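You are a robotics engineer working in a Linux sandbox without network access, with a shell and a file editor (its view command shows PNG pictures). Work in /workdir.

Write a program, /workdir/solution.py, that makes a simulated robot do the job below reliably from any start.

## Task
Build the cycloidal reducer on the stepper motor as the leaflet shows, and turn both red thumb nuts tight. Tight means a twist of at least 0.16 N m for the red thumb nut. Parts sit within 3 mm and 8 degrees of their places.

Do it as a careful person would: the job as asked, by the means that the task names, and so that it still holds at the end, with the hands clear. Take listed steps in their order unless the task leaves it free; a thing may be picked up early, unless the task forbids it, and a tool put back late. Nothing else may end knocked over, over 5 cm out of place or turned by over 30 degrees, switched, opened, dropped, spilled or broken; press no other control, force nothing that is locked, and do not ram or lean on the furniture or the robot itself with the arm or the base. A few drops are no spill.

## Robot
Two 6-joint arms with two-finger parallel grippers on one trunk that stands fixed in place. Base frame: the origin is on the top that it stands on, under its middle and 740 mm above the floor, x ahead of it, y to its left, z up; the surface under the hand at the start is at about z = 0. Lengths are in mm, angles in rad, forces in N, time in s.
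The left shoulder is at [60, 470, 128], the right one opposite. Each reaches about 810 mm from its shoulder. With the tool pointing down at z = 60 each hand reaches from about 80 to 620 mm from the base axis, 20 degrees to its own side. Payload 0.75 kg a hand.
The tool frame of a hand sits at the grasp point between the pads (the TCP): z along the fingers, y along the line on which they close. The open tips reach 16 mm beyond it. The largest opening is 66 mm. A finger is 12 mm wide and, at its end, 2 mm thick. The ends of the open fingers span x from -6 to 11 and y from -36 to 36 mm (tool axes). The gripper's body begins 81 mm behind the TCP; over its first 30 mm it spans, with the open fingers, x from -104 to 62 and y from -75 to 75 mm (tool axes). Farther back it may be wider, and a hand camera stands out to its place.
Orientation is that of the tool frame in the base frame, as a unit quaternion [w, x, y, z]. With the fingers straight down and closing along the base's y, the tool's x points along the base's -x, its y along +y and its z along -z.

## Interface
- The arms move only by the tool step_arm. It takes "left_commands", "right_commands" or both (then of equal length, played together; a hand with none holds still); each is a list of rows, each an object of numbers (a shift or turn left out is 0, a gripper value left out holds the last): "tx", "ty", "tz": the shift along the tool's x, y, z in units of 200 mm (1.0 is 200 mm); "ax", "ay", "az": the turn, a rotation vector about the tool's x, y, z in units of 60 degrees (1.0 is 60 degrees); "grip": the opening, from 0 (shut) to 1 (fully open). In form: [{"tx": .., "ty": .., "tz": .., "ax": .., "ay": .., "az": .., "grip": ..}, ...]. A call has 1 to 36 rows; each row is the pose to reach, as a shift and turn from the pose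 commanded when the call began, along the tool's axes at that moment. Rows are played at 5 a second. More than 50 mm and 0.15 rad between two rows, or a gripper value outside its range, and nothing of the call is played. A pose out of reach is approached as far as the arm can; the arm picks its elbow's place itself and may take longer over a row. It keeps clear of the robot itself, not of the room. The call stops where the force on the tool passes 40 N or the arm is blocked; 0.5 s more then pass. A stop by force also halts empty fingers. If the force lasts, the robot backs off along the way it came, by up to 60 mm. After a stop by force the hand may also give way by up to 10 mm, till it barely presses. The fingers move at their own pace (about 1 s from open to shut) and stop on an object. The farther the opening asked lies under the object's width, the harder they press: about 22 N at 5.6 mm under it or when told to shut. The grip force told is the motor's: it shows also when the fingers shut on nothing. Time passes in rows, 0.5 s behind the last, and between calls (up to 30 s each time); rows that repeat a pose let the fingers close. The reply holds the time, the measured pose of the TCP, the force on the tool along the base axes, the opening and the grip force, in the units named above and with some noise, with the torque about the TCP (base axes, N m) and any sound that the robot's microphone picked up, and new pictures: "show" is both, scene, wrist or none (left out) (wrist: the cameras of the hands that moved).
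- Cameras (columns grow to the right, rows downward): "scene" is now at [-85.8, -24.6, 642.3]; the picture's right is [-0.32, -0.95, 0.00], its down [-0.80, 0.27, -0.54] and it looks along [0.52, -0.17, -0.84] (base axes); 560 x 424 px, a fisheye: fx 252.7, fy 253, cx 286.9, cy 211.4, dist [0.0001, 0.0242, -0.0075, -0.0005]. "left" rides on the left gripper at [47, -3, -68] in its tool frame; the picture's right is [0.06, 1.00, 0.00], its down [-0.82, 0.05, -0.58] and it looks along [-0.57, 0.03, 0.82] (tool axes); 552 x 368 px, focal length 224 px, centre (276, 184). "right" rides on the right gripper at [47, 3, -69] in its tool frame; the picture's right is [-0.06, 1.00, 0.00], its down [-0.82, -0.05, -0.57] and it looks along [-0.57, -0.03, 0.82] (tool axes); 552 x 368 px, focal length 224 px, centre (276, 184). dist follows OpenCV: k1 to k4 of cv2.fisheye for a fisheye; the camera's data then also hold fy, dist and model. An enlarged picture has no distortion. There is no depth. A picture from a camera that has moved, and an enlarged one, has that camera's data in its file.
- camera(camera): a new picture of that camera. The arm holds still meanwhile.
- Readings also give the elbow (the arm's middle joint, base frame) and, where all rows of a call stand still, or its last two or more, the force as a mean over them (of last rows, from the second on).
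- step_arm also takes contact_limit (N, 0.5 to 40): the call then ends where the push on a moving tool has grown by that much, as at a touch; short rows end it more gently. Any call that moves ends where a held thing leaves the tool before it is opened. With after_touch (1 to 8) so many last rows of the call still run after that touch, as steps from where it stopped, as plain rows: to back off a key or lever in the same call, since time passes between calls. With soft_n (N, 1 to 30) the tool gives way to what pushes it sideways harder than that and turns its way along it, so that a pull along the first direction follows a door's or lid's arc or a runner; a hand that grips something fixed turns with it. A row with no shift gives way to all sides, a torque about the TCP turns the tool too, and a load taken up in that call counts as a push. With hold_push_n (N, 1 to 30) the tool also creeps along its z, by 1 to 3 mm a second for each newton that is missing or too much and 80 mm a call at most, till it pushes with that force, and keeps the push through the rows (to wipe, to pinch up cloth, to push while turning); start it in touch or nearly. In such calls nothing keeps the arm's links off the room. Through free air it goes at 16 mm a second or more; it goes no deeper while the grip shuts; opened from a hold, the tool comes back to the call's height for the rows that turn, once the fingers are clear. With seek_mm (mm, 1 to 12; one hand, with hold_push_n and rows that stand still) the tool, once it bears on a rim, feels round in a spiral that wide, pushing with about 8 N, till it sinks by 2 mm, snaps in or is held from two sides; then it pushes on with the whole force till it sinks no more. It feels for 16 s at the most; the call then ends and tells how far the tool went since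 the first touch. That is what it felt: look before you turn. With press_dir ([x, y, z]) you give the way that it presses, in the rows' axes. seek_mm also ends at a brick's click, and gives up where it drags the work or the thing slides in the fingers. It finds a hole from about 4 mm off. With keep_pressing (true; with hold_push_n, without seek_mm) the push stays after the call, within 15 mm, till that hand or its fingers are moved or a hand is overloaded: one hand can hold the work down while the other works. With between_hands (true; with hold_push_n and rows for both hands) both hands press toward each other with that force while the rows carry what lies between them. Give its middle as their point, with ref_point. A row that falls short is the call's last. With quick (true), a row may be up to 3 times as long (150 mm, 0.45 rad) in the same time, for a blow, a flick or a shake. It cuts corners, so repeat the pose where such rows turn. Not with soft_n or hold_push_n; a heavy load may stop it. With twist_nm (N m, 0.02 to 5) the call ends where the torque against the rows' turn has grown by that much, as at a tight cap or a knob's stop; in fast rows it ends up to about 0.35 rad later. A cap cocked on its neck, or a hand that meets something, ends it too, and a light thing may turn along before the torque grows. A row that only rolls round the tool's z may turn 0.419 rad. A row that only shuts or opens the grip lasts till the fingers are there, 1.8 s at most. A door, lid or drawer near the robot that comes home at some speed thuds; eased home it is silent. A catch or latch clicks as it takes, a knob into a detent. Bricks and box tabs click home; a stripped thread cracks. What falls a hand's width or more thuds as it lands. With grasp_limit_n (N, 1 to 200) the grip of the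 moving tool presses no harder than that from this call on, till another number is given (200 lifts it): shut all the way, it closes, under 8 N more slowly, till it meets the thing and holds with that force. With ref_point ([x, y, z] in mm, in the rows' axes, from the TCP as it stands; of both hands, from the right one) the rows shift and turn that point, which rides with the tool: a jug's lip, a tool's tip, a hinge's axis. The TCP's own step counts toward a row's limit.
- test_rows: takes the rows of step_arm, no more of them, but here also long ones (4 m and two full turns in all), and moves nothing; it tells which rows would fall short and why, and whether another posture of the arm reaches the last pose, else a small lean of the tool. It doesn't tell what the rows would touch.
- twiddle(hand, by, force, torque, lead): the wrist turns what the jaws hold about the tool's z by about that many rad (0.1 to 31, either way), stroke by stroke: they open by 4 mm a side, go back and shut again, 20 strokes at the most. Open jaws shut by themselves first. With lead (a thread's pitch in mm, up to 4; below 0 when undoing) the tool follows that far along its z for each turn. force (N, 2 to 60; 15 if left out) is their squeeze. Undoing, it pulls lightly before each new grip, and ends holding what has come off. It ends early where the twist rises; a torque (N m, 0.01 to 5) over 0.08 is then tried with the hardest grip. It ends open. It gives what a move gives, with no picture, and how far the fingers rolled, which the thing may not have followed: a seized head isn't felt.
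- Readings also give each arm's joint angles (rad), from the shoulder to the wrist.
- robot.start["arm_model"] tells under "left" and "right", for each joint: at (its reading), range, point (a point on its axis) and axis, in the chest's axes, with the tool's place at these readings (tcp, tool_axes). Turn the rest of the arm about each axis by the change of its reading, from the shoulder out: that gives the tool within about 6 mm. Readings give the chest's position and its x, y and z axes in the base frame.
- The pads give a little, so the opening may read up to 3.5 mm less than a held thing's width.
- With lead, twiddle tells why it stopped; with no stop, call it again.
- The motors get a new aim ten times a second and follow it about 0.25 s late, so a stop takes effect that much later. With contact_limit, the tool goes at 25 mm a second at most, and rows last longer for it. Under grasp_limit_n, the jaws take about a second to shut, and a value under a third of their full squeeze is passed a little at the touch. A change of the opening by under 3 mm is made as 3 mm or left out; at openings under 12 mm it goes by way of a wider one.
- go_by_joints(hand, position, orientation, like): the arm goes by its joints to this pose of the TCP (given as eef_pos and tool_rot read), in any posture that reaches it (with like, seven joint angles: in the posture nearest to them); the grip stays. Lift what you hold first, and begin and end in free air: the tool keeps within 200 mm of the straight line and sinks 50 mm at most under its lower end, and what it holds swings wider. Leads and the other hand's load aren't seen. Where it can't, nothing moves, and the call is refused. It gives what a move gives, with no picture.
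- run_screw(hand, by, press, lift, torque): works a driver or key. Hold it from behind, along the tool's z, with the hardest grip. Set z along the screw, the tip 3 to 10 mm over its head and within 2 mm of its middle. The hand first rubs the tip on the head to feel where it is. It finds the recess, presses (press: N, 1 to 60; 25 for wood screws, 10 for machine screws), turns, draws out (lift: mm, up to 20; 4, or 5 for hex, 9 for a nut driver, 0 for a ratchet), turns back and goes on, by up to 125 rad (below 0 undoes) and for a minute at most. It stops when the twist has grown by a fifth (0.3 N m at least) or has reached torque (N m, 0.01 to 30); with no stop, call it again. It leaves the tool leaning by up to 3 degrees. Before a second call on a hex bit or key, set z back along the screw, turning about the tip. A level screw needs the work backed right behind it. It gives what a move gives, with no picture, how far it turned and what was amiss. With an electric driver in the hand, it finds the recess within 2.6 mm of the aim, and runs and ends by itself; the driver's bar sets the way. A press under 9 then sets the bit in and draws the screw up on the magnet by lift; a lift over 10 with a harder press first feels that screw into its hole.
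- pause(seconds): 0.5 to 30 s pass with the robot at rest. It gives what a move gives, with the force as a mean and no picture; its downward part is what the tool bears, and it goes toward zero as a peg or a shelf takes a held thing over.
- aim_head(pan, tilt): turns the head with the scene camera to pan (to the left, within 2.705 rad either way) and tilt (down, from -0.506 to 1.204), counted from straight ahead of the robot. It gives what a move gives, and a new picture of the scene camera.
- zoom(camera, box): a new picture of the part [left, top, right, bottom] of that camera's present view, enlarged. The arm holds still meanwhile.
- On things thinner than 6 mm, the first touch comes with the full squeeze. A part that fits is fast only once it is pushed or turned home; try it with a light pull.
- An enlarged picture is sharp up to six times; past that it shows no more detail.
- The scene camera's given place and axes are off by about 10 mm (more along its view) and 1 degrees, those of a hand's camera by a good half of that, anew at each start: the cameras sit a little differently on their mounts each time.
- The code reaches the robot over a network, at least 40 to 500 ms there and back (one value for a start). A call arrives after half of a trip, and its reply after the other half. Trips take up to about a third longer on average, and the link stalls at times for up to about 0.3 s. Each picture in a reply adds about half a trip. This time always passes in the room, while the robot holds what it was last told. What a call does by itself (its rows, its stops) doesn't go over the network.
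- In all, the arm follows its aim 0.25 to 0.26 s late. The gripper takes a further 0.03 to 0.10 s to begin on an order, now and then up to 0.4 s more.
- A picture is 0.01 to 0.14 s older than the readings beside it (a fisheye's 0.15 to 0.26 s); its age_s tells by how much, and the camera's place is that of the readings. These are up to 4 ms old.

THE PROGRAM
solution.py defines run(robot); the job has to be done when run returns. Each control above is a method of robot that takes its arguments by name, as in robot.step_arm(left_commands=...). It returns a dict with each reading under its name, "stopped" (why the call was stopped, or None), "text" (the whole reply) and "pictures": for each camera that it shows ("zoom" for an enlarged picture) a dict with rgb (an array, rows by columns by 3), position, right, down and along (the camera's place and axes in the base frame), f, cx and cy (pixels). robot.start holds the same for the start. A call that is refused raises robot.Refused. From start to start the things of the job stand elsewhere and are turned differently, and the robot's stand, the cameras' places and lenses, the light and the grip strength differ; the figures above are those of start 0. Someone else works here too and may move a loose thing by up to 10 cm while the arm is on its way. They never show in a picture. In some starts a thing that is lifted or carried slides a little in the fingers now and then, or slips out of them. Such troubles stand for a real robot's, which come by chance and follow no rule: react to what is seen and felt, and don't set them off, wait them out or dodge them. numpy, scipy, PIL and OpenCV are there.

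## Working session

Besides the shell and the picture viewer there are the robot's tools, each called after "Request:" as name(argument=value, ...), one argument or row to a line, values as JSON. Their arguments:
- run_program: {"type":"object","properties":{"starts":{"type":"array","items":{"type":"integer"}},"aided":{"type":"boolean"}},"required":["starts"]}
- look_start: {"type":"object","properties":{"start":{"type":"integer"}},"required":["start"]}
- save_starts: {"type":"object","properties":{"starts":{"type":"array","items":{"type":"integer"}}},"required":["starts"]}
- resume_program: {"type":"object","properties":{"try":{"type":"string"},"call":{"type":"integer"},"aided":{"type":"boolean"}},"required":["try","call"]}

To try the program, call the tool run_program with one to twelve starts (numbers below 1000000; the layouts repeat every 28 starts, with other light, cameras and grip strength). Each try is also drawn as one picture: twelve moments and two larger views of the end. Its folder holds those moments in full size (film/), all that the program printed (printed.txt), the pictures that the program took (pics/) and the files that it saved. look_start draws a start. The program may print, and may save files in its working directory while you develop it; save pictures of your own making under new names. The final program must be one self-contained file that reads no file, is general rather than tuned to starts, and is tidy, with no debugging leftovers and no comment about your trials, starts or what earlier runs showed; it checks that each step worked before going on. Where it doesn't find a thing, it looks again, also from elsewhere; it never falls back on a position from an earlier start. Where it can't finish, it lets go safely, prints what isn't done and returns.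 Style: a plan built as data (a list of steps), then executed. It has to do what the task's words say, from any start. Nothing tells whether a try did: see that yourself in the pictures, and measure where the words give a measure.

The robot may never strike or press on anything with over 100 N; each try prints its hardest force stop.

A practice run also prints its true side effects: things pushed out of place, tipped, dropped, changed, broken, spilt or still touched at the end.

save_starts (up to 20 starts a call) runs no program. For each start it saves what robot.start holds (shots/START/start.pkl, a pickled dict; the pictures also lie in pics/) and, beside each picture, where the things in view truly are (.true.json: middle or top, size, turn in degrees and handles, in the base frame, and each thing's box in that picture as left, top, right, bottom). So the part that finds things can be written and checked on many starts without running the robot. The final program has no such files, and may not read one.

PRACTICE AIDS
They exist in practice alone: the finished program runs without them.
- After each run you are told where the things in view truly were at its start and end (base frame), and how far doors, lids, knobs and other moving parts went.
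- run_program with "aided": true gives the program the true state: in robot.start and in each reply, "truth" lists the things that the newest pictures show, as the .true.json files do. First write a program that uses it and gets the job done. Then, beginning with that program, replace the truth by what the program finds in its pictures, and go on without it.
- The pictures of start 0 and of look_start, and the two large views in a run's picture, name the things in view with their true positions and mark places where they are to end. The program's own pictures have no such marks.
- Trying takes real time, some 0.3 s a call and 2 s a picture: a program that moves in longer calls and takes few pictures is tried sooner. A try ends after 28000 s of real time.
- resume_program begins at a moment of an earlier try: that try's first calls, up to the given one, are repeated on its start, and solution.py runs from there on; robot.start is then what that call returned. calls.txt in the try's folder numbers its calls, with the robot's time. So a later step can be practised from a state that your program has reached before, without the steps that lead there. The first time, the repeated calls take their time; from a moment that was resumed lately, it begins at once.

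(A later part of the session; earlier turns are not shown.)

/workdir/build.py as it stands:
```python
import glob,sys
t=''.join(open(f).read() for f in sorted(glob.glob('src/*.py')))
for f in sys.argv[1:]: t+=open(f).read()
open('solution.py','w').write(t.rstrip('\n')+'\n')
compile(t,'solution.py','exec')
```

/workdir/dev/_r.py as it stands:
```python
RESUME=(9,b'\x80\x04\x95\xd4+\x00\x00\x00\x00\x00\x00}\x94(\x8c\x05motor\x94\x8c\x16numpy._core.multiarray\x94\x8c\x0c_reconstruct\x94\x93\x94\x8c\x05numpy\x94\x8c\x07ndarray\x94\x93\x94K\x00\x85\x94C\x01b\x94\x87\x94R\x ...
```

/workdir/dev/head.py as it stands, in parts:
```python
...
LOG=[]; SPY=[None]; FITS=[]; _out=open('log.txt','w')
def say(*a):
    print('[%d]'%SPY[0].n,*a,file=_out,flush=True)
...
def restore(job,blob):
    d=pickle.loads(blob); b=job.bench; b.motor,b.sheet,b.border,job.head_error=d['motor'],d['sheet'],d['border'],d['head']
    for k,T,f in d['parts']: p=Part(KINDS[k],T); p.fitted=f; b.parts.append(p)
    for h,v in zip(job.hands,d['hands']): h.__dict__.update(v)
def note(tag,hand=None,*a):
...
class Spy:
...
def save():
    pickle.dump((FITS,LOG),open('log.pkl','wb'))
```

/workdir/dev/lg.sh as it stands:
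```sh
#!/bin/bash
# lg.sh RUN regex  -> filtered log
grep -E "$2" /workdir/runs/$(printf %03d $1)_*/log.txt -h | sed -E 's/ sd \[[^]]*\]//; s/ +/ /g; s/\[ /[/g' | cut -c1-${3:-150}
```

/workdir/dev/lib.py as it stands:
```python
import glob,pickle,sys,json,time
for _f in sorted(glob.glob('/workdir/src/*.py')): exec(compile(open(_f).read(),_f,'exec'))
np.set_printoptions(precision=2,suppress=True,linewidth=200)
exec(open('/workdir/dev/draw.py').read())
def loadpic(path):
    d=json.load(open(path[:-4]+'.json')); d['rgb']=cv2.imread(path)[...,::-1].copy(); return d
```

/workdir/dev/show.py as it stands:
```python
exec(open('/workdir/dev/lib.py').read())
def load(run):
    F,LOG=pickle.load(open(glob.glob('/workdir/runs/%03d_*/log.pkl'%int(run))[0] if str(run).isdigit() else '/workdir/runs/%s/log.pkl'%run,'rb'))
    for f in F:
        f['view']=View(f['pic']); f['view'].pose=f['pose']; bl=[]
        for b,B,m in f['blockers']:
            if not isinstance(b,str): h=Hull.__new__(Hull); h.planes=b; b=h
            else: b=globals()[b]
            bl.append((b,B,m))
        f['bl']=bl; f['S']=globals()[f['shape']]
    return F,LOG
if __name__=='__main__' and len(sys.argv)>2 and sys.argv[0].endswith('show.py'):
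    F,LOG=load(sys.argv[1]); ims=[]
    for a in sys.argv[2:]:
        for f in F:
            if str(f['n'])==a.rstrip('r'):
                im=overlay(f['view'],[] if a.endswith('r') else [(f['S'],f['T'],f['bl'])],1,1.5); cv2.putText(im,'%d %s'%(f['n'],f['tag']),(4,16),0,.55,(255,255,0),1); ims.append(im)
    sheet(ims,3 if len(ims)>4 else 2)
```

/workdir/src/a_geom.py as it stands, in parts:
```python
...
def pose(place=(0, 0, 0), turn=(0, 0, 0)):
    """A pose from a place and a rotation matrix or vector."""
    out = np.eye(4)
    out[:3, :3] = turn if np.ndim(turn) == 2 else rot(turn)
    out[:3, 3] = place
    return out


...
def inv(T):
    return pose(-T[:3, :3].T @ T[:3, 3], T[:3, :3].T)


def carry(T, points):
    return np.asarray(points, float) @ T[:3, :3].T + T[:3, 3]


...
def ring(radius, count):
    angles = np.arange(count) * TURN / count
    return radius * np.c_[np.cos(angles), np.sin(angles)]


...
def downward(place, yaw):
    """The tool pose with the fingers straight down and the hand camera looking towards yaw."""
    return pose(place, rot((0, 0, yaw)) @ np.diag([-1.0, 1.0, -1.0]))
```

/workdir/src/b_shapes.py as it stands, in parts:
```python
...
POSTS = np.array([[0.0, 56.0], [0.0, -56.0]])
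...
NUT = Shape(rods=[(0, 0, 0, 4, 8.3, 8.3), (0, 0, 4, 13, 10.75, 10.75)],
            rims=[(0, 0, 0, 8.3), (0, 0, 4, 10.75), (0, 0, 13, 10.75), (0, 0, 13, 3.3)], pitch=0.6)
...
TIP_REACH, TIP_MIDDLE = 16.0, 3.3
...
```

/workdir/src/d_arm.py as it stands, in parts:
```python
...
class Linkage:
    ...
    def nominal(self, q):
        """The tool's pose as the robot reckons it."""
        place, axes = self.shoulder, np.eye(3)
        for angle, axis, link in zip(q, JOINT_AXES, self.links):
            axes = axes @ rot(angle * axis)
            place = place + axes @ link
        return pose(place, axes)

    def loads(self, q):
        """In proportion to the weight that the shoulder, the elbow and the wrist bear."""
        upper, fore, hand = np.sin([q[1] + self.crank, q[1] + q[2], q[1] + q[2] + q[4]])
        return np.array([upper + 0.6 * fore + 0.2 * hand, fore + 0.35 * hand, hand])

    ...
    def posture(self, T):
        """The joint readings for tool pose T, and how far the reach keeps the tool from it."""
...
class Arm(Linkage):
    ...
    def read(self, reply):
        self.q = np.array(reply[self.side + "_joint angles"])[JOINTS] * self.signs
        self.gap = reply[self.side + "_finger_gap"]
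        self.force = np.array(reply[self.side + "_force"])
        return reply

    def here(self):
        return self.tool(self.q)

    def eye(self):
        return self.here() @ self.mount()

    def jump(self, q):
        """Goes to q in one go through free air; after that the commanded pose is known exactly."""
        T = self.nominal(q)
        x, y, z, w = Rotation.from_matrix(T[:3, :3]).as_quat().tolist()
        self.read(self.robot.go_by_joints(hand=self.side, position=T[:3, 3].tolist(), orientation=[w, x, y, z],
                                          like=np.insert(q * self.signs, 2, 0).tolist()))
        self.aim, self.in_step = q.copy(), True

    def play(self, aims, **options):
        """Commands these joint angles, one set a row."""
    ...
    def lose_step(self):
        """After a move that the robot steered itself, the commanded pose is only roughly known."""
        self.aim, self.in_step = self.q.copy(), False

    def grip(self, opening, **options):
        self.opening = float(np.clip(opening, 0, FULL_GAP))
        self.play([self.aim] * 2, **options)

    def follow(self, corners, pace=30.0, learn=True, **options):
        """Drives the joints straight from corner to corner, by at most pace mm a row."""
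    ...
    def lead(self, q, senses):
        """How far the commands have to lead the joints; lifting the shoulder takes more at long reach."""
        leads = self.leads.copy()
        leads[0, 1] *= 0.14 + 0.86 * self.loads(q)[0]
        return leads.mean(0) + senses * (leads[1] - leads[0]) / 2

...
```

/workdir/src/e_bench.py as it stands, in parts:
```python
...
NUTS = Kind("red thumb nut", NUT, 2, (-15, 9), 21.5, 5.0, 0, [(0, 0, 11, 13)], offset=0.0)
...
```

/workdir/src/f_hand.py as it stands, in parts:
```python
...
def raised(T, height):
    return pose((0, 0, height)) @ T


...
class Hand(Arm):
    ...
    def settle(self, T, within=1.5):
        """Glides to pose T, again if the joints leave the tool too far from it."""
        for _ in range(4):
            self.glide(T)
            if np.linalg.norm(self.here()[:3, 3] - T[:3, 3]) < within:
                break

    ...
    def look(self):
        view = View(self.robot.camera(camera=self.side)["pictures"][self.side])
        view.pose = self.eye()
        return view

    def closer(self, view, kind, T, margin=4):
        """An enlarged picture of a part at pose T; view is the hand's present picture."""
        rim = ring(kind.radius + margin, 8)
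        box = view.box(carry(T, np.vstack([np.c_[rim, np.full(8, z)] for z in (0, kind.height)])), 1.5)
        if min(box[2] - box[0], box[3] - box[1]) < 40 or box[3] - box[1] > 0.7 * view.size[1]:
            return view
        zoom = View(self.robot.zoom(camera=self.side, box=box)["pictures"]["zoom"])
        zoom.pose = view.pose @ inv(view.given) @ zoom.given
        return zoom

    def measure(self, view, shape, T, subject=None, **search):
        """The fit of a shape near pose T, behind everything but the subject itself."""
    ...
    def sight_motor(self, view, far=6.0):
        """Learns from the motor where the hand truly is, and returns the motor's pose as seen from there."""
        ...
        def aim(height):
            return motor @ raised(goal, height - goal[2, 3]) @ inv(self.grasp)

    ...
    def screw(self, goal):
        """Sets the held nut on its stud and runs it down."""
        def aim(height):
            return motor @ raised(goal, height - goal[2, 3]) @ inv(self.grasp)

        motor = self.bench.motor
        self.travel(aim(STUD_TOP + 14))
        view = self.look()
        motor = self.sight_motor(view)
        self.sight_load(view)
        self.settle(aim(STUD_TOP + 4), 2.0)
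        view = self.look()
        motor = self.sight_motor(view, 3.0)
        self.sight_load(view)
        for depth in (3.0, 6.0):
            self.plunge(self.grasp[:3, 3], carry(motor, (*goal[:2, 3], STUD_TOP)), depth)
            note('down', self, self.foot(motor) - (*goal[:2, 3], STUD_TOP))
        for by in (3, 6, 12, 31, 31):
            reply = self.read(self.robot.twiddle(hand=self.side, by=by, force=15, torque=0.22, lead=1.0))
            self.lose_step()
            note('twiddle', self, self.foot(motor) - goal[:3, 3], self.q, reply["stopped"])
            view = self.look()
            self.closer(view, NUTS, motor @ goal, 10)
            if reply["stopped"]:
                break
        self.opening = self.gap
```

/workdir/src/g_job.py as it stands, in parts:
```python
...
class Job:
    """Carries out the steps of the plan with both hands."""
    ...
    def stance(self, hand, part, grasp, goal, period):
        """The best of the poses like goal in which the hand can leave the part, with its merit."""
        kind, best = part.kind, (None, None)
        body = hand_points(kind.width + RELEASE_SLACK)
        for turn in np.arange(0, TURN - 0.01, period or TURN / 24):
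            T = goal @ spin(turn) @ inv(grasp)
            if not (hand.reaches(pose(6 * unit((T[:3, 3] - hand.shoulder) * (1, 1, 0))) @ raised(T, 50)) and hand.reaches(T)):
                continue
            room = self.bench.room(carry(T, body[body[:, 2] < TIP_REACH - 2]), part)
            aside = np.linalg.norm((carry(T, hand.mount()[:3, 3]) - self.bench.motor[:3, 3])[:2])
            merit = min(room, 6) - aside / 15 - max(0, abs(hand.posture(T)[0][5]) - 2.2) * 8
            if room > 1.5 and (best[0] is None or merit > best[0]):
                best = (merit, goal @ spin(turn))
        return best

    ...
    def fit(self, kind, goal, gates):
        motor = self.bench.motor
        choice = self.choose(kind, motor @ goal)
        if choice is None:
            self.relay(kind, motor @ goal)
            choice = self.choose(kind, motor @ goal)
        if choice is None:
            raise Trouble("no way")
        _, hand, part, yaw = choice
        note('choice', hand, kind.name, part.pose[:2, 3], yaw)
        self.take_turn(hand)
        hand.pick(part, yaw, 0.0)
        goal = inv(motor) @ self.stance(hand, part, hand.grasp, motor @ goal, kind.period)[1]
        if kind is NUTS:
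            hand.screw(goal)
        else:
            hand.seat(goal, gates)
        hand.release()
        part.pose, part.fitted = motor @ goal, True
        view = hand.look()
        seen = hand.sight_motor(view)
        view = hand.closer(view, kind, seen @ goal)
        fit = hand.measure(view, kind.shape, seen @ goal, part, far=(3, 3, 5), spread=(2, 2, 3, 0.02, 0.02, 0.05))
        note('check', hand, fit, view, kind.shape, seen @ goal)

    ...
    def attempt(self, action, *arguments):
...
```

```bash
cd /workdir && dev/lg.sh 18 . 520 | head -60; cat runs/018_start9/printed.txt; cat runs/018_start9/calls.txt | sed -n '340,400p' | tr '\n' ';'
```

```text
[0] CHECKPOINT 10
[0] l choice red thumb nut [174.18 7.85] 6.021385919380436 F [1.3 -0.9 0.7] gap 31.6
[5] l part 0.95 216 f223 d [0.06 -0.76 -0.34] [0.07 0.1 -0. ] 
[6] l part 0.45 101 f1265 d [-0.89 0.05 2.12] [0.13 0.17 0. ] 
[6] TROUBLE the red thumb nut is not where it was
[10] parts rol(318,25) rol(272,63) rol(304,-3) rol(304,55) rol(246,9) rol(271,-11) rol(246,42) lob(283,25) out(280,25) cov(280,25) red(174,7) red(295,-321)
[10] l choice red thumb nut [174.21 7.84] 6.021385919380436 F [5.2 -2.3 3.9] gap 35.7
[12] l part 0.98 223 f223 d [-0.25 -0.65 -0.42] [0.02 0.16 0. ] 
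[13] l part 0.45 102 f1246 d [-0.95 0.01 2.28] [-0.11 0.23 0. ] 
[13] TROUBLE the red thumb nut is not where it was
[17] parts rol(318,25) rol(272,63) rol(304,-3) rol(304,55) rol(246,9) rol(271,-11) rol(246,42) lob(283,25) out(280,25) cov(280,25) red(174,7) red(295,-321)
[17] l choice red thumb nut [174.19 7.86] 6.021385919380436 F [4.5 -3.8 3.5] gap 35.7
[19] l part 0.99 225 f223 d [-0.29 -0.37 -0.9 ] [0.02 0.18 0. ] 
[20] l part 0.43 97 f1246 d [-0.68 -0.01 1.61] [-0.05 0.2 0.01] 
[20] TROUBLE the red thumb nut is not where it was
[24] parts rol(318,25) rol(272,63) rol(304,-3) rol(304,55) rol(246,9) rol(271,-11) rol(246,42) lob(283,25) out(280,25) cov(280,25) red(174,7) red(295,-321)
[24] l choice red thumb nut [174.21 7.84] 6.021385919380436 F [5.5 -2.4 3.2] gap 35.7
[26] l part 0.97 222 f223 d [-0.22 -1.23 -0.45] [0.02 0.15 0. ] 
[27] l part 0.45 102 f1227 d [-0.99 0.11 2.38] [-0.09 0.13 -0. ] 
[27] TROUBLE the red thumb nut is not where it was
[31] parts rol(318,25) rol(272,63) rol(304,-3) rol(304,55) rol(246,9) rol(271,-11) rol(246,42) lob(283,25) out(280,25) cov(280,25) red(174,7) red(295,-321)
[31] CHECKPOINT 11
[31] r choice red thumb nut [295.86 -321.42] 0.5235987755982988 F [4.9 2.5 4.1] gap 44.1
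[33] r part 0.96 219 f223 d [1.59 1.84 -0.39] [0.01 0.11 0. ] 
[34] r part 0.51 117 f1326 d [-0.87 -0.52 2.36] [-0.2 0.04 0.01] 
[36] r part 0.97 221 f223 d [-0.33 -0.07 -0.57] [-0.01 0.16 0. ] 
[37] r part 0.52 119 f1233 d [-0.6 -0.43 1.48] [-0.26 0.02 0.01] 
[39] r grasp [0.67 0.01 21.25] F [2.1 2.3 6.3] gap 21.2
[42] r load 0.54 88 f1111 d [0.31 -0.07 0.32] [-1.21 -0.73 0. ] in-hand [0.44 -0.21 20.93] axis [0.01 1.34] 
[44] r motor 0.87 150 f223 d [0.24 -0.19 -0.23] [-0.14 0.03 0.02] T:l63/0 T:o-173/0
[45] r load 0.62 101 f1111 d [0.46 0.17 -0.45] [-0.08 -0.78 -0. ] in-hand [-0.04 -0.3 21.39] axis [0.64 1.79] 
[47] r motor 0.89 140 f223 d [0.17 0.39 0.07] [-0.08 -0.04 0.1 ] T:l63/0 T:o-173/0
[48] r load 0.65 106 f1121 d [0.21 0.02 -0.19] [0.1 -0.15 -0. ] in-hand [-0.24 -0.4 21.57] axis [0.82 1.78] 
[49] r down [0.22 -0.32 -1.21] F [-1.1 -1.9 7.1] gap 21.5
[50] r down [0.22 -0.32 -1.21] F [-3.5 -4.8 7.9] gap 21.5
[51] twiddle STOPPED: the arm has no room for the strokes
[51] twiddle TEXT fingers rolled: 0.576 | strokes: 4 | stopped: the arm has no room for the strokes
[51] r twiddle [-1.68 -3.73 6.42] [1.09 0.48 1.25 -0.01 1.44 3.06] the arm has no room for the strokes F [1.3 5.5 3. ] gap 20.3
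[56] r motor 0.88 102 f223 d [0.16 0.29 0.38] [-0.11 -0.22 0.07] T:l63/0 T:o-173/0
[57] r check 0.48 110 f1326 d [-0.15 0.08 6.83] [-0.26 0.37 0. ] 
340 472.7 s camera;341 472.9 s zoom;342 473.2 s zoom;343 478.6 s step_arm;344 478.8 s camera;345 479.1 s zoom;346 484.5 s step_arm;347 484.7 s camera;348 485.0 s zoom;349 485.2 s zoom;350 490.7 s step_arm;351 490.9 s camera;352 491.3 s zoom;353 496.8 s step_arm;354 497.0 s camera;355 497.2 s zoom;356 497.5 s zoom;357 500.5 s step_arm;358 500.7 s camera;359 501.0 s zoom;360 502.5 s step_arm;361 502.6 s camera;362 503.1 s zoom;363 504.6 s step_arm;364 505.9 s step_arm;365 507.2 s step_arm;366 507.3 s camera;367 507.5 s zoom;368 513.4 s step_arm;369 513.6 s camera;370 514.0 s zoom;371 515.3 s step_arm;372 515.5 s camera;373 515.9 s zoom;374 517.5 s step_arm;375 518.8 s step_arm;376 545.3 s twiddle;377 545.5 s camera;378 545.7 s zoom;379 547.9 s step_arm;380 549.6 s step_arm;381 549.8 s camera;382 550.2 s zoom;
```

```bash
cd /workdir && python3 dev/show.py 18 6 6r 42 48r 57 57r; python3 - <<'E'
import pickle,numpy as np
np.set_printoptions(precision=3,suppress=True,linewidth=200)
F,L=pickle.load(open('/workdir/runs/018_start9/log.pkl','rb'))
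for i in (48,49,50,51,54):
    n,k,r=L[i]; print(i,n,r.get('right_joint angles'),r.get('right_eef_pos'),r.get('right_tool_rot'),r.get('right_wrist_torque'))
print(L[51][2]['text'])
st=pickle.load(open('/workdir/runs/016_start9/log.pkl','rb'))[1][0][2]
print(st['arm_model']['right']['range'],st['arm_model']['left']['range'])
E
```

```text
48 zoom None None None None
49 step_arm [1.103, 0.471, 0.0, 1.269, -0.028, 1.403, 2.166] [283.3, -39.9, 118.1] [0.014, 0.504, 0.863, 0.0] [-0.16, 0.06, 0.03]
50 step_arm [1.103, 0.471, 0.0, 1.269, -0.028, 1.403, 2.166] [283.3, -39.9, 118.1] [0.014, 0.504, 0.863, 0.0] [0.06, 0.02, 0.08]
51 twiddle [1.094, 0.483, 0.0, 1.25, -0.009, 1.443, 3.056] [282.1, -43.2, 118.1] [0.012, 0.831, 0.556, -0.013] [-0.21, -0.09, 0.04]
54 step_arm [1.093, 0.483, 0.0, 1.25, -0.002, 1.442, 3.056] [281.8, -42.9, 118.0] [0.01, 0.831, 0.555, -0.014] [-0.1, 0.02, 0.0]
t: 545.3
left_eef_pos: [290.0, 405.2, 269.0]
left_tool_rot: [-0.006, 0.01, 1.0, 0.014]
left_force: [1.5, -0.2, 0.6]
left_wrist_torque: [0.02, 0.02, 0.04]
left_finger_gap: 35.7
left_grasp_force: 0.1
left_joint angles: [0.293, -0.377, 0.0, 1.815, -0.024, 1.723, 0.271]
left_elbow: [6.9, 486.1, 429.1]
right_eef_pos: [282.1, -43.2, 118.1]
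right_tool_rot: [0.012, 0.831, 0.556, -0.013]
right_force: [1.3, 5.5, 3.0]
right_wrist_torque: [-0.21, -0.09, 0.04]
right_finger_gap: 20.3
right_grasp_force: 13.7
right_joint angles: [1.094, 0.483, 0.0, 1.25, -0.009, 1.443, 3.056]
right_elbow: [148.2, -299.0, 365.7]
chest position: [0.1, -0.1, 127.8]
chest axes: [[1.0, 0.0, 0.0], [0.0, 1.0, 0.0], [0.0, 0.0, 1.0]]
head pan, tilt: [0.002, 1.051]
fingers rolled: 0.576
strokes: 4
stopped: the arm has no room for the strokes
[[-3.05433, 3.05433], [-1.81514, 1.22173], [0.0, 0.0], [0.03491, 3.10669], [-3.05433, 3.05433], [-1.8326, 2.19911], [-3.05433, 3.05433]] [[-3.05433, 3.05433], [-1.81514, 1.22173], [0.0, 0.0], [0.03491, 3.10669], [-3.05433, 3.05433], [-1.8326, 2.19911], [-3.05433, 3.05433]]
```

View /workdir/pics/m.png

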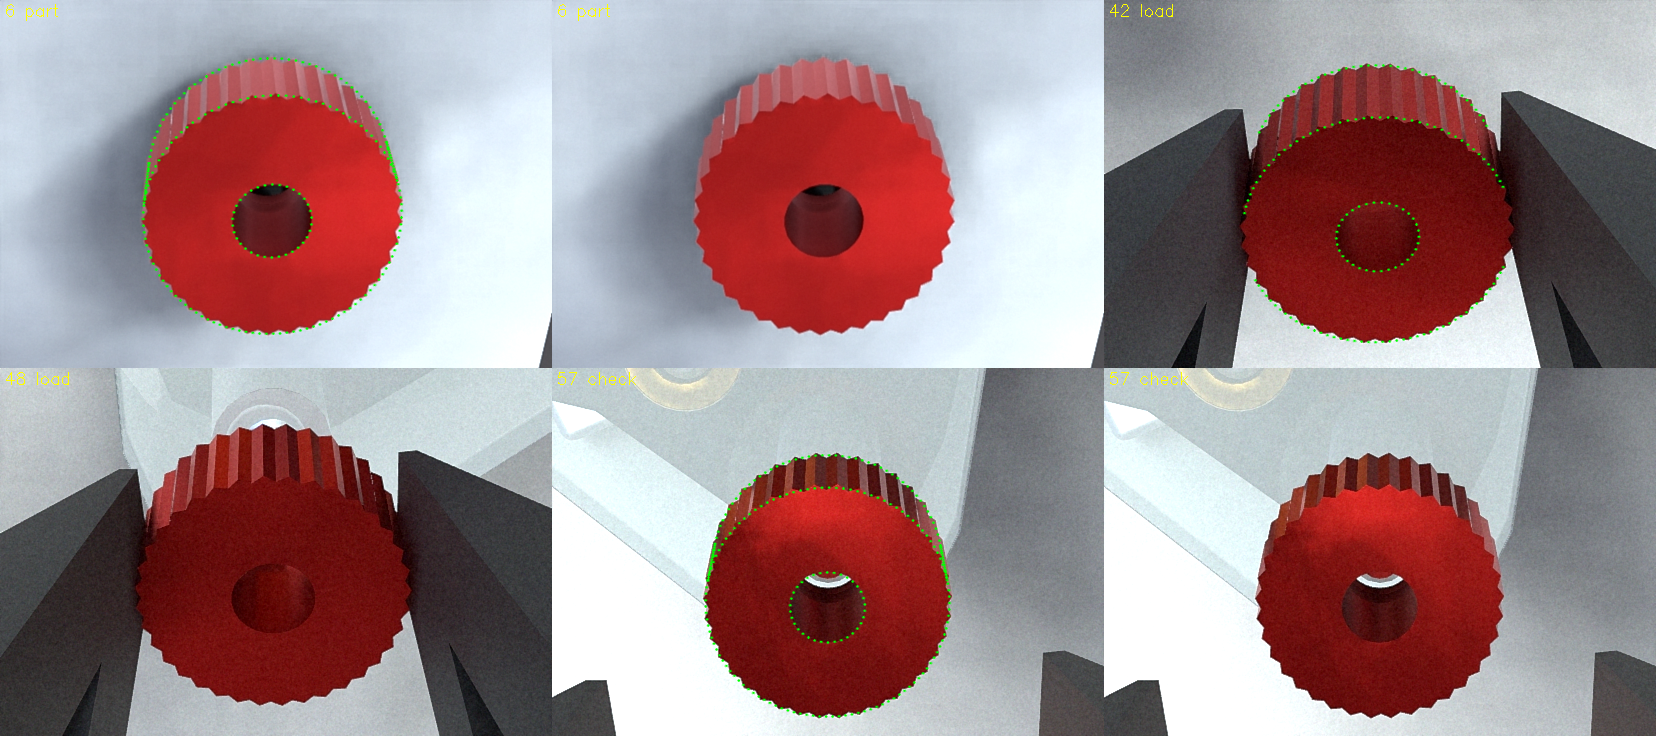

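```bash
cd /workdir && python3 - <<'E'
import re
p='src/f_hand.py'; s=open(p).read()
s=s.replace("""        rim = ring(kind.radius + margin, 8)
""","""        rim = ring(kind.radius + (18 if kind is NUTS else margin), 8)
""")
s=s.replace("""        for by in (3, 6, 12, 31, 31):
""","""        for by in (6, 12, 31, 31):
""").replace("""            if reply["stopped"]:
                break
        self.opening = self.gap""","""            note('tq', self, reply[self.side+'_wrist_torque'], reply[self.side+'_grasp_force'])
            self.part=None
            m=self.sight_motor(view)
            z=self.closer(view,NUTS,m@goal)
            f=self.measure(z,NUT,m@raised(goal,3),far=(2,2,6),spread=(2,2,4,.01,.01,.01))
            note('nut',self,f,z,NUT,m@goal)
            if reply["stopped"]:
                break
        raise KeyError""")
open(p,'w').write(s)
p='src/g_job.py'; s=open(p).read()
s=s.replace("""            if room > 1.5 and""","""            if kind is NUTS:
                merit = -abs(hand.posture(T)[0][5] + 0.5)
            if room > 1.5 and""")
open(p,'w').write(s)
E
cat > dev/resume.py <<'E'
# resume.py RUN STEP -> dev/_r.py ; prints call number (relative to that run's own first call if it was a resume)
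import sys,glob,pickle
d=glob.glob('/workdir/runs/%03d_*'%int(sys.argv[1]))[0]; k=int(sys.argv[2])
n,blob=pickle.load(open(d+'/states.pkl','rb'))[k]; L=pickle.load(open(d+'/log.pkl','rb'))[1]
st=dict(L[0][2])
if 'arm_model' not in st or len(sys.argv)>3:
    st=dict(pickle.load(open(glob.glob('/workdir/runs/%03d_*/log.pkl'%int(sys.argv[3]))[0],'rb'))[1][0][2])
st['pictures']={c:{**p,'rgb':p['rgb'][:4,:4].copy()} for c,p in st['pictures'].items()}
total=len(open(d+'/calls.txt').read().strip().split('\n')); base=int(open(d+'/calls.txt').read().strip().split('\n')[-1].split()[0])-(len(L)-1)
open('/workdir/dev/_r.py','w').write('RESUME=(%d,%r,%r)\n'%(k,blob,pickle.dumps(st))); print(d,'call',n+base)
E
python3 dev/resume.py 18 11 16 && cat > dev/x7.py <<'E'
def run(robot):
    now=robot.start
    robot=Spy(robot)
    try:
        robot.start=pickle.loads(RESUME[2]); job=Job(robot); restore(job,RESUME[1])
        job.bench.parts=[p for p in job.bench.parts if p.fitted or p.kind is NUTS]
        job.attempt(job.fit,NUTS,pose((*POSTS[1],30)),None)
    except Exception:
        import traceback; print(traceback.format_exc()[-300:])
    save()
E
python3 build.py dev/head.py dev/_r.py dev/x7.py
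```

```text
/workdir/runs/018_start9 call 356
```

Request:
resume_program(
  try="018_start9",
  call=356,
  aided=true,
)

```text
start 9: the program ran to its end; ended at 614 s after 24 calls; force stops 0; side effects: none; picture: runs/019_start9/film.png
truly, at the start (base frame, mm): roller middle [315.0, 164.0, 8.0], turned 89.0 degrees; roller middle [392.0, 150.0, 8.0], turned 25.0 degrees; roller middle [323.0, 280.0, 8.0], turned -32.0 degrees; roller middle [398.0, -7.0, 8.0], turned -94.0 degrees; lobed disc middle [181.0, -66.0, 10.0], turned 9.0 degrees; output flange middle [80.0, -216.0, 24.0], turned 2.0 degrees; cover middle [369.0, -215.0, 8.0], turned 49.0 degrees; red thumb nut middle [297.0, -326.0, 7.0], turned -19.0 degrees; red thumb nut middle [173.0, 2.0, 7.0], turned 78.0 degrees; leaflet middle [566.0, 53.0, 133.0], turned -89.0 degrees; brass thumb nut middle [265.0, 375.0, 7.0], turned 90.0 degrees; brass thumb nut middle [205.0, 375.0, 7.0], turned 90.0 degrees; toothed rack middle [270.0, 476.0, 16.0], turned 86.0 degrees; cover plate middle [355.0, 475.0, 9.0], turned -2.0 degrees; toothed rack middle [194.0, 475.0, 16.0], turned -87.0 degrees
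truly, at the end (base frame, mm): roller middle [271.0, -17.0, 68.0], turned 161.0 degrees; roller middle [246.0, 4.0, 68.0], turned -70.0 degrees; roller middle [246.0, 37.0, 68.0], turned 112.0 degrees; roller middle [303.0, -10.0, 68.0], turned 159.0 degrees; lobed disc middle [282.0, 20.0, 70.0], turned 63.0 degrees; output flange middle [280.0, 20.0, 87.0], turned -173.0 degrees; cover middle [279.0, 20.0, 94.0], turned 90.0 degrees; red thumb nut middle [280.0, -36.0, 103.0], turned 65.0 degrees; red thumb nut middle [173.0, 2.0, 7.0], turned 78.0 degrees; brass thumb nut middle [265.0, 375.0, 7.0], turned 90.0 degrees; toothed rack middle [270.0, 476.0, 16.0], turned 86.0 degrees; brass thumb nut middle [205.0, 375.0, 7.0], turned 90.0 degrees; cover plate middle [355.0, 475.0, 9.0], turned -2.0 degrees; toothed rack middle [194.0, 475.0, 16.0], turned -87.0 degrees; leaflet middle [566.0, 53.0, 133.0], turned -89.0 degrees; leaflet middle [543.0, 640.0, 133.0], turned -90.0 degrees
STS[1],30)),None)
    ~~~~~~~~~~~^^^^^^^^^^^^^^^^^^^^^^^^^^^^^^^^^^^^^^^^
  File "solution.py", line 1238, in attempt
    return action(*arguments)
  File "solution.py", line 1214, in fit
    hand.screw(goal)
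    ~~~~~~~~~~^^^^^^
  File "solution.py", line 1049, in screw
    raise KeyError
KeyError
```

```bash
cd /workdir && dev/lg.sh 19 . 420 | head -60; cat runs/019_start9/printed.txt; grep -B1 twiddle runs/019_start9/calls.txt | tr '\n' ';'
```

```text
[0] r choice red thumb nut [295.86 -321.42] 0.5235987755982988 F [4.9 2.5 4.1] gap 44.1
[2] r part 0.97 221 f223 d [1.54 1.83 -0.32] [0.01 0.07 0. ] 
[3] r part 0.65 149 f811 d [-0.6 -0.31 1.7 ] [-0.03 0.09 0. ] 
[5] r part 0.97 221 f223 d [0.16 0.09 -0.69] [0.11 0.13 0. ] 
[6] r part 0.67 152 f697 d [-0.53 -0.21 0.97] [-0.05 0.14 0.01] 
[8] r grasp [0.68 0.01 21.45] F [1.9 0.6 6.1] gap 21.2
[11] r load 0.71 116 f636 d [0.1 -0.18 0.58] [-0.78 -0.7 0. ] in-hand [0.68 -0.2 20.87] axis [0.34 0.94] 
[13] r motor 0.88 151 f223 d [0.42 0.56 0.79] [0.28 0.03 -0.04] T:o-173/0
[14] r load 0.70 115 f636 d [0.19 0.23 -0.36] [0.2 -0.1 0. ] in-hand [0.4 -0.1 21.22] axis [0.53 0.82] 
[17] r motor 0.93 138 f223 d [-0.03 0.3 -0.27] [0.13 0.22 -0.05] T:o-173/0
[18] r load 0.73 124 f636 d [1.75 1.29 0.48] [-0.06 0.19 -0. ] in-hand [-1.76 0.15 20.73] axis [0.33 0.77] 
[19] r down [0.45 0.06 0.25] F [-5.5 -12.1 1.8] gap 20.0
[20] r down [0.45 0.06 -0.82] F [-4. -9.5 6.5] gap 20.0
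[21] twiddle STOPPED: the force on the tool changed by as much as was asked; the commanded pose is now the measured one
[21] twiddle TEXT stopped: the force on the tool changed by as much as was asked; the commanded pose is now the measured one | fingers rolled: 4.468 | strokes: 5
[21] r twiddle [-0.22 -2.2 41.85] [1.09 0.53 1.06 -0.01 1.64 3.05] the force on the tool changed by as much as was asked; the commanded pose is now the measured one F [-3.7 -7.4 -3.8] gap 65.5
[23] r tq [0.09, -0.11, 0.08] 0.0 F [-3.7 -7.4 -3.8] gap 65.5
[23] r motor 0.83 123 f223 d [0.82 -0.27 0.31] [0.02 -0.12 0.01] T:l63/0 T:o-173/0
[24] r nut 0.71 20 f771 d [0.34 0.01 7.1 ] [-0.01 0. 0. ] 
STS[1],30)),None)
    ~~~~~~~~~~~^^^^^^^^^^^^^^^^^^^^^^^^^^^^^^^^^^^^^^^^
  File "solution.py", line 1238, in attempt
    return action(*arguments)
  File "solution.py", line 1214, in fit
    hand.screw(goal)
    ~~~~~~~~~~^^^^^^
  File "solution.py", line 1049, in screw
    raise KeyError
KeyError

376 520.0 s step_arm;377 613.4 s twiddle;
```

```bash
cd /workdir
cat > dev/x7.py <<'E'
def nuttruth():
    return [(t['centre'],t['yaw'],t.get('tilt')) for t in (LOG[-1][2].get('truth') or []) if t['name']=='red thumb nut' and t['centre'][2]>60]
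def tq(h,r):
    return -np.dot(r[h.side+'_wrist_torque'],h.nominal(h.q)[:3,2])
def run(robot):
    now=robot.start
    robot=Spy(robot)
    try:
        robot.start=pickle.loads(RESUME[2]); job=Job(robot); restore(job,RESUME[1])
        job.bench.parts=[p for p in job.bench.parts if p.fitted]
        h=job.hands[1]; h.read(now); h.lose_step(); h.opening=32
        goal=pose((*POSTS[1],30)); m=job.bench.motor
        def tool(z,q6):
            T=downward(carry(m@goal,(0,0,z+3.5+TIP_REACH)),0); q=h.posture(T)[0]; q[5]=q6; return q
        def see(tag):
            v=h.look(); mm=h.sight_motor(v); z=h.closer(v,NUTS,mm@goal); t=nuttruth()
            f=h.measure(z,NUT,mm@raised(goal,3),far=(2,2,6),spread=(2,2,4,.01,.01,.01))
            note('nut',h,f,z,NUT,mm@goal); say('   truth',t,'in tool',(inv(h.here())@z.pose@f.T)[:3,3]); return mm,(inv(mm@goal)@z.pose@f.T)[2,3]
        h.jump(h.q+h.lead(h.q,np.zeros(6)))
        h.follow([tool(30,h.q[5]),tool(30,-2.7)])
        m,z=see('a'); z=6.5
        for k in range(9):
            h.settle(h.tool(tool(z,-2.7)),1.2)
            see('b')
            h.grip(0); say('gap',h.gap,'F',h.force)
            base=h.aim.copy(); base[1]+=0.006
            h.play([base]*2)
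            for part in range(3):
                a=h.aim.copy(); aims=[a+np.eye(6)[5]*0.36*(i+1) for i in range(5)]
                r=h.play(aims,twist_nm=0.15); say('stroke',k,'q',np.round(h.q,3).tolist(),'aim6 %.3f'%h.aim[5],'tq %.3f'%tq(h,r),'F',h.force,'gap',h.gap,'tipz %.2f'%(carry(inv(m@goal)@h.here(),(0,0,16))[2]))
                if r['stopped']: raise KeyError
            h.grip(32)
            a=h.aim.copy(); h.play([a-np.eye(6)[5]*0.386*(i+1) for i in range(14)])
            z-=0.86
    except Exception:
        import traceback; print(traceback.format_exc()[-300:])
        see('end')
    save()
E
python3 build.py dev/head.py dev/_r.py dev/x7.py
```

```text
(no output)
```

Request:
resume_program(
  try="019_start9",
  call=377,
  aided=true,
)

```text
start 9: the program ran to its end; ended at 736 s after 81 calls; force stops 0; side effects: cy nut0 is still touched; picture: runs/020_start9/film.png
truly, at the start (base frame, mm): roller middle [315.0, 164.0, 8.0], turned 89.0 degrees; roller middle [392.0, 150.0, 8.0], turned 25.0 degrees; roller middle [323.0, 280.0, 8.0], turned -32.0 degrees; roller middle [398.0, -7.0, 8.0], turned -94.0 degrees; lobed disc middle [181.0, -66.0, 10.0], turned 9.0 degrees; output flange middle [80.0, -216.0, 24.0], turned 2.0 degrees; cover middle [369.0, -215.0, 8.0], turned 49.0 degrees; red thumb nut middle [297.0, -326.0, 7.0], turned -19.0 degrees; red thumb nut middle [173.0, 2.0, 7.0], turned 78.0 degrees; leaflet middle [566.0, 53.0, 133.0], turned -89.0 degrees; brass thumb nut middle [265.0, 375.0, 7.0], turned 90.0 degrees; brass thumb nut middle [205.0, 375.0, 7.0], turned 90.0 degrees; toothed rack middle [270.0, 476.0, 16.0], turned 86.0 degrees; cover plate middle [355.0, 475.0, 9.0], turned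 -2.0 degrees; toothed rack middle [194.0, 475.0, 16.0], turned -87.0 degrees
truly, at the end (base frame, mm): roller middle [271.0, -17.0, 68.0], turned 161.0 degrees; roller middle [246.0, 4.0, 68.0], turned -70.0 degrees; roller middle [303.0, 50.0, 68.0], turned -165.0 degrees; roller middle [271.0, 57.0, 68.0], turned 128.0 degrees; roller middle [318.0, 20.0, 68.0], turned -2.0 degrees; roller middle [303.0, -10.0, 68.0], turned 159.0 degrees; lobed disc middle [282.0, 20.0, 70.0], turned 63.0 degrees; output flange middle [280.0, 20.0, 87.0], turned -173.0 degrees; cover middle [279.0, 20.0, 94.0], turned 90.0 degrees; red thumb nut middle [280.0, -36.0, 97.0], turned 3.0 degrees; red thumb nut middle [173.0, 2.0, 7.0], turned 78.0 degrees; brass thumb nut middle [265.0, 375.0, 7.0], turned 90.0 degrees; toothed rack middle [270.0, 476.0, 16.0], turned 86.0 degrees; brass thumb nut middle [205.0, 375.0, 7.0], turned 90.0 degrees; cover plate middle [355.0, 475.0, 9.0], turned -2.0 degrees; leaflet middle [566.0, 53.0, 133.0], turned -89.0 degrees
Traceback (most recent call last):
  File "solution.py", line 1323, in run
    if r['stopped']: raise KeyError
                     ^^^^^^^^^^^^^^
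KeyError
```

```bash
cd /workdir && dev/lg.sh 20 'nut|truth|gap|STOP|TEXT' 220 | head -70; cat runs/020_start9/printed.txt
```

```text
[6] r nut 0.65 149 f725 d [0.42 0.3 6.81] [0.31 -0.06 0. ] 
[6] truth [([280.0, -36.0, 103.0], 65.0, 0)] in tool [1.8 1.48 42.63]
[12] r nut 0.66 151 f646 d [0.7 0.19 6.59] [0.14 -0.24 -0. ] 
[12] truth [([280.0, -36.0, 103.0], 65.0, 0)] in tool [-0.22 0.52 20.23]
[13] gap 20.0 F [1.9 3.6 -0.8]
[15] stroke 0 q [1.1, 0.492, 1.239, -0.021, 1.438, -0.915] aim6 -0.902 tq 0.144 F [4.2 5. 0.9] gap 20.0 tipz 11.13
[16] stroke 0 q [1.1, 0.492, 1.241, -0.021, 1.438, 0.88] aim6 0.898 tq 0.120 F [2.5 2.4 0.5] gap 20.0 tipz 10.54
[17] stroke 0 q [1.101, 0.492, 1.241, -0.021, 1.436, 2.681] aim6 2.698 tq 0.132 F [2.3 3. 0.1] gap 20.0 tipz 10.54
[25] r nut 0.63 144 f636 d [0.47 0.33 5.83] [0.32 -0.26 -0. ] 
[25] truth [([280.0, -36.0, 102.0], 114.0, 0)] in tool [-0.22 -0. 19.15]
[26] gap 20.3 F [-2.9 -6.6 -0.5]
[28] stroke 1 q [1.1, 0.503, 1.229, -0.024, 1.452, -0.915] aim6 -0.905 tq 0.123 F [-4.6 -10.8 2.6] gap 20.0 tipz 8.66
[29] stroke 1 q [1.101, 0.503, 1.229, -0.019, 1.452, 0.878] aim6 0.895 tq 0.126 F [-3.6 -7.9 2.6] gap 20.0 tipz 8.66
[30] stroke 1 q [1.101, 0.503, 1.229, -0.019, 1.445, 2.676] aim6 2.695 tq 0.124 F [-2.6 -6. 1.9] gap 20.0 tipz 8.64
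[35] r nut 0.66 150 f627 d [0.55 0.39 5.07] [0.21 -0.23 -0. ] 
[35] truth [([280.0, -36.0, 101.0], 159.0, 0)] in tool [0.5 1.08 19.22]
[36] gap 20.6 F [2.8 4.1 1. ]
[38] stroke 2 q [1.101, 0.494, 1.244, -0.024, 1.431, -0.908] aim6 -0.894 tq 0.118 F [0.1 -3.4 0.6] gap 20.0 tipz 8.65
[39] stroke 2 q [1.101, 0.494, 1.246, -0.023, 1.431, 0.888] aim6 0.906 tq 0.096 F [-1.6 -3.5 -1.1] gap 20.0 tipz 8.06
[40] stroke 2 q [1.101, 0.494, 1.246, -0.023, 1.428, 2.695] aim6 2.706 tq 0.083 F [2.4 2.4 -0.1] gap 20.0 tipz 8.06
[46] r nut 0.69 158 f629 d [0.67 0.31 4.09] [0.04 -0.27 -0. ] 
[46] truth [([280.0, -36.0, 100.0], -156.0, 0)] in tool [-0.25 -1.14 18.82]
[47] gap 20.3 F [-4.8 -8.5 -0.6]
[49] stroke 3 q [1.098, 0.501, 1.237, -0.019, 1.442, -0.92] aim6 -0.905 tq 0.124 F [-3.9 -8.1 2.9] gap 20.0 tipz 7.27
[50] stroke 3 q [1.1, 0.503, 1.237, -0.014, 1.443, 0.883] aim6 0.895 tq 0.096 F [-4.7 -8.6 1.5] gap 20.0 tipz 6.30
[51] stroke 3 q [1.1, 0.503, 1.236, -0.016, 1.435, 2.679] aim6 2.695 tq 0.093 F [-4.7 -9.8 0.2] gap 20.0 tipz 6.57
[56] r nut 0.66 151 f627 d [0.46 0.31 2.97] [0.36 -0.12 0. ] 
[56] truth [([280.0, -36.0, 99.0], -110.0, 0)] in tool [-0.36 0.6 19.49]
[57] gap 20.3 F [-0.8 -2.1 -0.8]
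[59] stroke 4 q [1.1, 0.496, 1.248, -0.026, 1.429, -0.906] aim6 -0.893 tq 0.142 F [-2.2 -6.1 0.6] gap 20.0 tipz 6.47
[60] stroke 4 q [1.101, 0.496, 1.25, -0.019, 1.429, 0.892] aim6 0.907 tq 0.122 F [3.7 6. 4.2] gap 20.0 tipz 5.88
[61] stroke 4 q [1.103, 0.496, 1.25, -0.023, 1.419, 2.688] aim6 2.707 tq 0.104 F [-0.1 -0.7 -1.8] gap 20.0 tipz 5.88
[66] r nut 0.70 159 f623 d [0.58 0.53 2.41] [0.16 -0.02 0. ] 
[66] truth [([280.0, -36.0, 98.0], -64.0, 0)] in tool [-0.05 -0.3 18.58]
[67] gap 20.3 F [-3.5 -4.5 0.1]
[69] stroke 5 q [1.098, 0.506, 1.237, -0.019, 1.442, -0.92] aim6 -0.905 tq 0.126 F [-4. -7.2 4.4] gap 20.3 tipz 4.76
[70] stroke 5 q [1.1, 0.506, 1.237, -0.014, 1.442, 0.878] aim6 0.895 tq 0.105 F [-5.4 -8.2 1.7] gap 20.0 tipz 4.77
[71] stroke 5 q [1.103, 0.506, 1.237, -0.016, 1.412, 2.681] aim6 2.695 tq 0.149 F [-4.4 -4.1 0.1] gap 19.1 tipz 4.77
[76] r nut 0.66 151 f623 d [0.52 0.34 1.53] [0.43 -0.3 0. ] 
[76] truth [([280.0, -36.0, 97.0], 7.0, 0)] in tool [-0.33 -0.75 19.94]
[77] gap 20.6 F [1. 3.1 0.6]
[79] step_arm STOPPED: stopped in row 3 (right hand): the torque grew by the amount asked; the commanded pose is now the measured one
[79] step_arm TEXT stopped in row 3 (right hand): the torque grew by the amount asked; the commanded pose is now the measured one
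[79] stroke 6 q [1.098, 0.494, 1.253, -0.023, 1.408, -2.384] aim6 -2.384 tq -0.171 F [2.6 5.8 -0.3] gap 20.0 tipz 5.97
[81] r nut 0.71 106 f652 d [-0.12 -0.12 1.28] [0.01 0.27 -0. ] 
[81] truth [([280.0, -36.0, 97.0], 3.0, 0)] in tool [-3.11 0.4 20.7 ]
Traceback (most recent call last):
  File "solution.py", line 1323, in run
    if r['stopped']: raise KeyError
                     ^^^^^^^^^^^^^^
KeyError
```

```bash
cd /workdir
cat > dev/x7.py <<'E'
def nuttruth():
    return [(t['centre'],t['yaw'],t.get('tilt')) for t in (LOG[-1][2].get('truth') or []) if t['name']=='red thumb nut' and t['centre'][2]>60]
def tq(h,r):
    return -np.dot(r[h.side+'_wrist_torque'],h.nominal(h.q)[:3,2])
def run(robot):
    now=robot.start
    robot=Spy(robot)
    try:
        robot.start=pickle.loads(RESUME[2]); job=Job(robot); restore(job,RESUME[1])
        job.bench.parts=[p for p in job.bench.parts if p.fitted]
        h=job.hands[1]; h.read(now); h.lose_step(); h.opening=32
        goal=pose((*POSTS[1],30)); m=job.bench.motor
        def tool(z,q6,x):
            T=downward(carry(m@goal,(0,0,z+3.5+TIP_REACH)),0); q=h.posture(T)[0]; q[5]=q6; return h.tool(q)@pose((-x,0,0))
        def see(tag):
            v=h.look(); mm=h.sight_motor(v); z=h.closer(v,NUTS,mm@goal); t=nuttruth()
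            f=h.measure(z,NUT,mm@raised(goal,1),far=(2,2,3),spread=(2,2,4,.01,.01,.01))
            note('nut',h,f,z,NUT,mm@goal); say('   truth',t,'in tool',(inv(h.here())@z.pose@f.T)[:3,3]); return mm,(inv(mm@goal)@z.pose@f.T)[2,3]
        h.jump(h.q+h.lead(h.q,np.zeros(6)))
        m,z=see('a')
        h.settle(tool(0,-1,3),1.0)
        def creep(n,step):
            for i in range(n):
                a=h.aim+np.eye(6)[5]*step; r=h.play([a]*4); say('q6 %.3f lead %.3f tq %.3f'%(h.q[5],h.aim[5]-h.q[5],tq(h,r)),'q45 %.3f %.3f'%tuple(h.q[3:5]),'gap',h.gap,r[h.side+'_grasp_force'])
        creep(4,0.02)
        see('b')
        h.grip(0); creep(16,0.015); 
        see('c')
        creep(8,0.03)
        see('c')
        h.grip(32)
        see('d')
    except Exception:
        import traceback; print(traceback.format_exc()[-300:])
    save()
E
python3 build.py dev/head.py dev/_r.py dev/x7.py
```

```text
(no output)
```

Request:
resume_program(
  try="020_start9",
  call=450,
  aided=true,
)

```text
start 9: the program ran to its end; ended at 785 s after 44 calls; force stops 0; side effects: none; picture: runs/021_start9/film.png
truly, at the start (base frame, mm): roller middle [315.0, 164.0, 8.0], turned 89.0 degrees; roller middle [392.0, 150.0, 8.0], turned 25.0 degrees; roller middle [323.0, 280.0, 8.0], turned -32.0 degrees; roller middle [398.0, -7.0, 8.0], turned -94.0 degrees; lobed disc middle [181.0, -66.0, 10.0], turned 9.0 degrees; output flange middle [80.0, -216.0, 24.0], turned 2.0 degrees; cover middle [369.0, -215.0, 8.0], turned 49.0 degrees; red thumb nut middle [297.0, -326.0, 7.0], turned -19.0 degrees; red thumb nut middle [173.0, 2.0, 7.0], turned 78.0 degrees; leaflet middle [566.0, 53.0, 133.0], turned -89.0 degrees; brass thumb nut middle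 [265.0, 375.0, 7.0], turned 90.0 degrees; brass thumb nut middle [205.0, 375.0, 7.0], turned 90.0 degrees; toothed rack middle [270.0, 476.0, 16.0], turned 86.0 degrees; cover plate middle [355.0, 475.0, 9.0], turned -2.0 degrees; toothed rack middle [194.0, 475.0, 16.0], turned -87.0 degrees
truly, at the end (base frame, mm): roller middle [271.0, -17.0, 68.0], turned 161.0 degrees; roller middle [318.0, 20.0, 68.0], turned -2.0 degrees; roller middle [246.0, 37.0, 68.0], turned 112.0 degrees; roller middle [303.0, -10.0, 68.0], turned 159.0 degrees; lobed disc middle [282.0, 20.0, 70.0], turned 63.0 degrees; output flange middle [280.0, 20.0, 87.0], turned -173.0 degrees; cover middle [279.0, 20.0, 94.0], turned 90.0 degrees; red thumb nut middle [280.0, -36.0, 97.0], turned 0.0 degrees; red thumb nut middle [173.0, 2.0, 7.0], turned 78.0 degrees; brass thumb nut middle [265.0, 375.0, 7.0], turned 90.0 degrees; toothed rack middle [270.0, 476.0, 16.0], turned 86.0 degrees; brass thumb nut middle [205.0, 375.0, 7.0], turned 90.0 degrees; cover plate middle [355.0, 475.0, 9.0], turned -2.0 degrees; toothed rack middle [194.0, 475.0, 16.0], turned -87.0 degrees; leaflet middle [566.0, 53.0, 133.0], turned -89.0 degrees; leaflet middle [543.0, 640.0, 133.0], turned -90.0 degrees
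```

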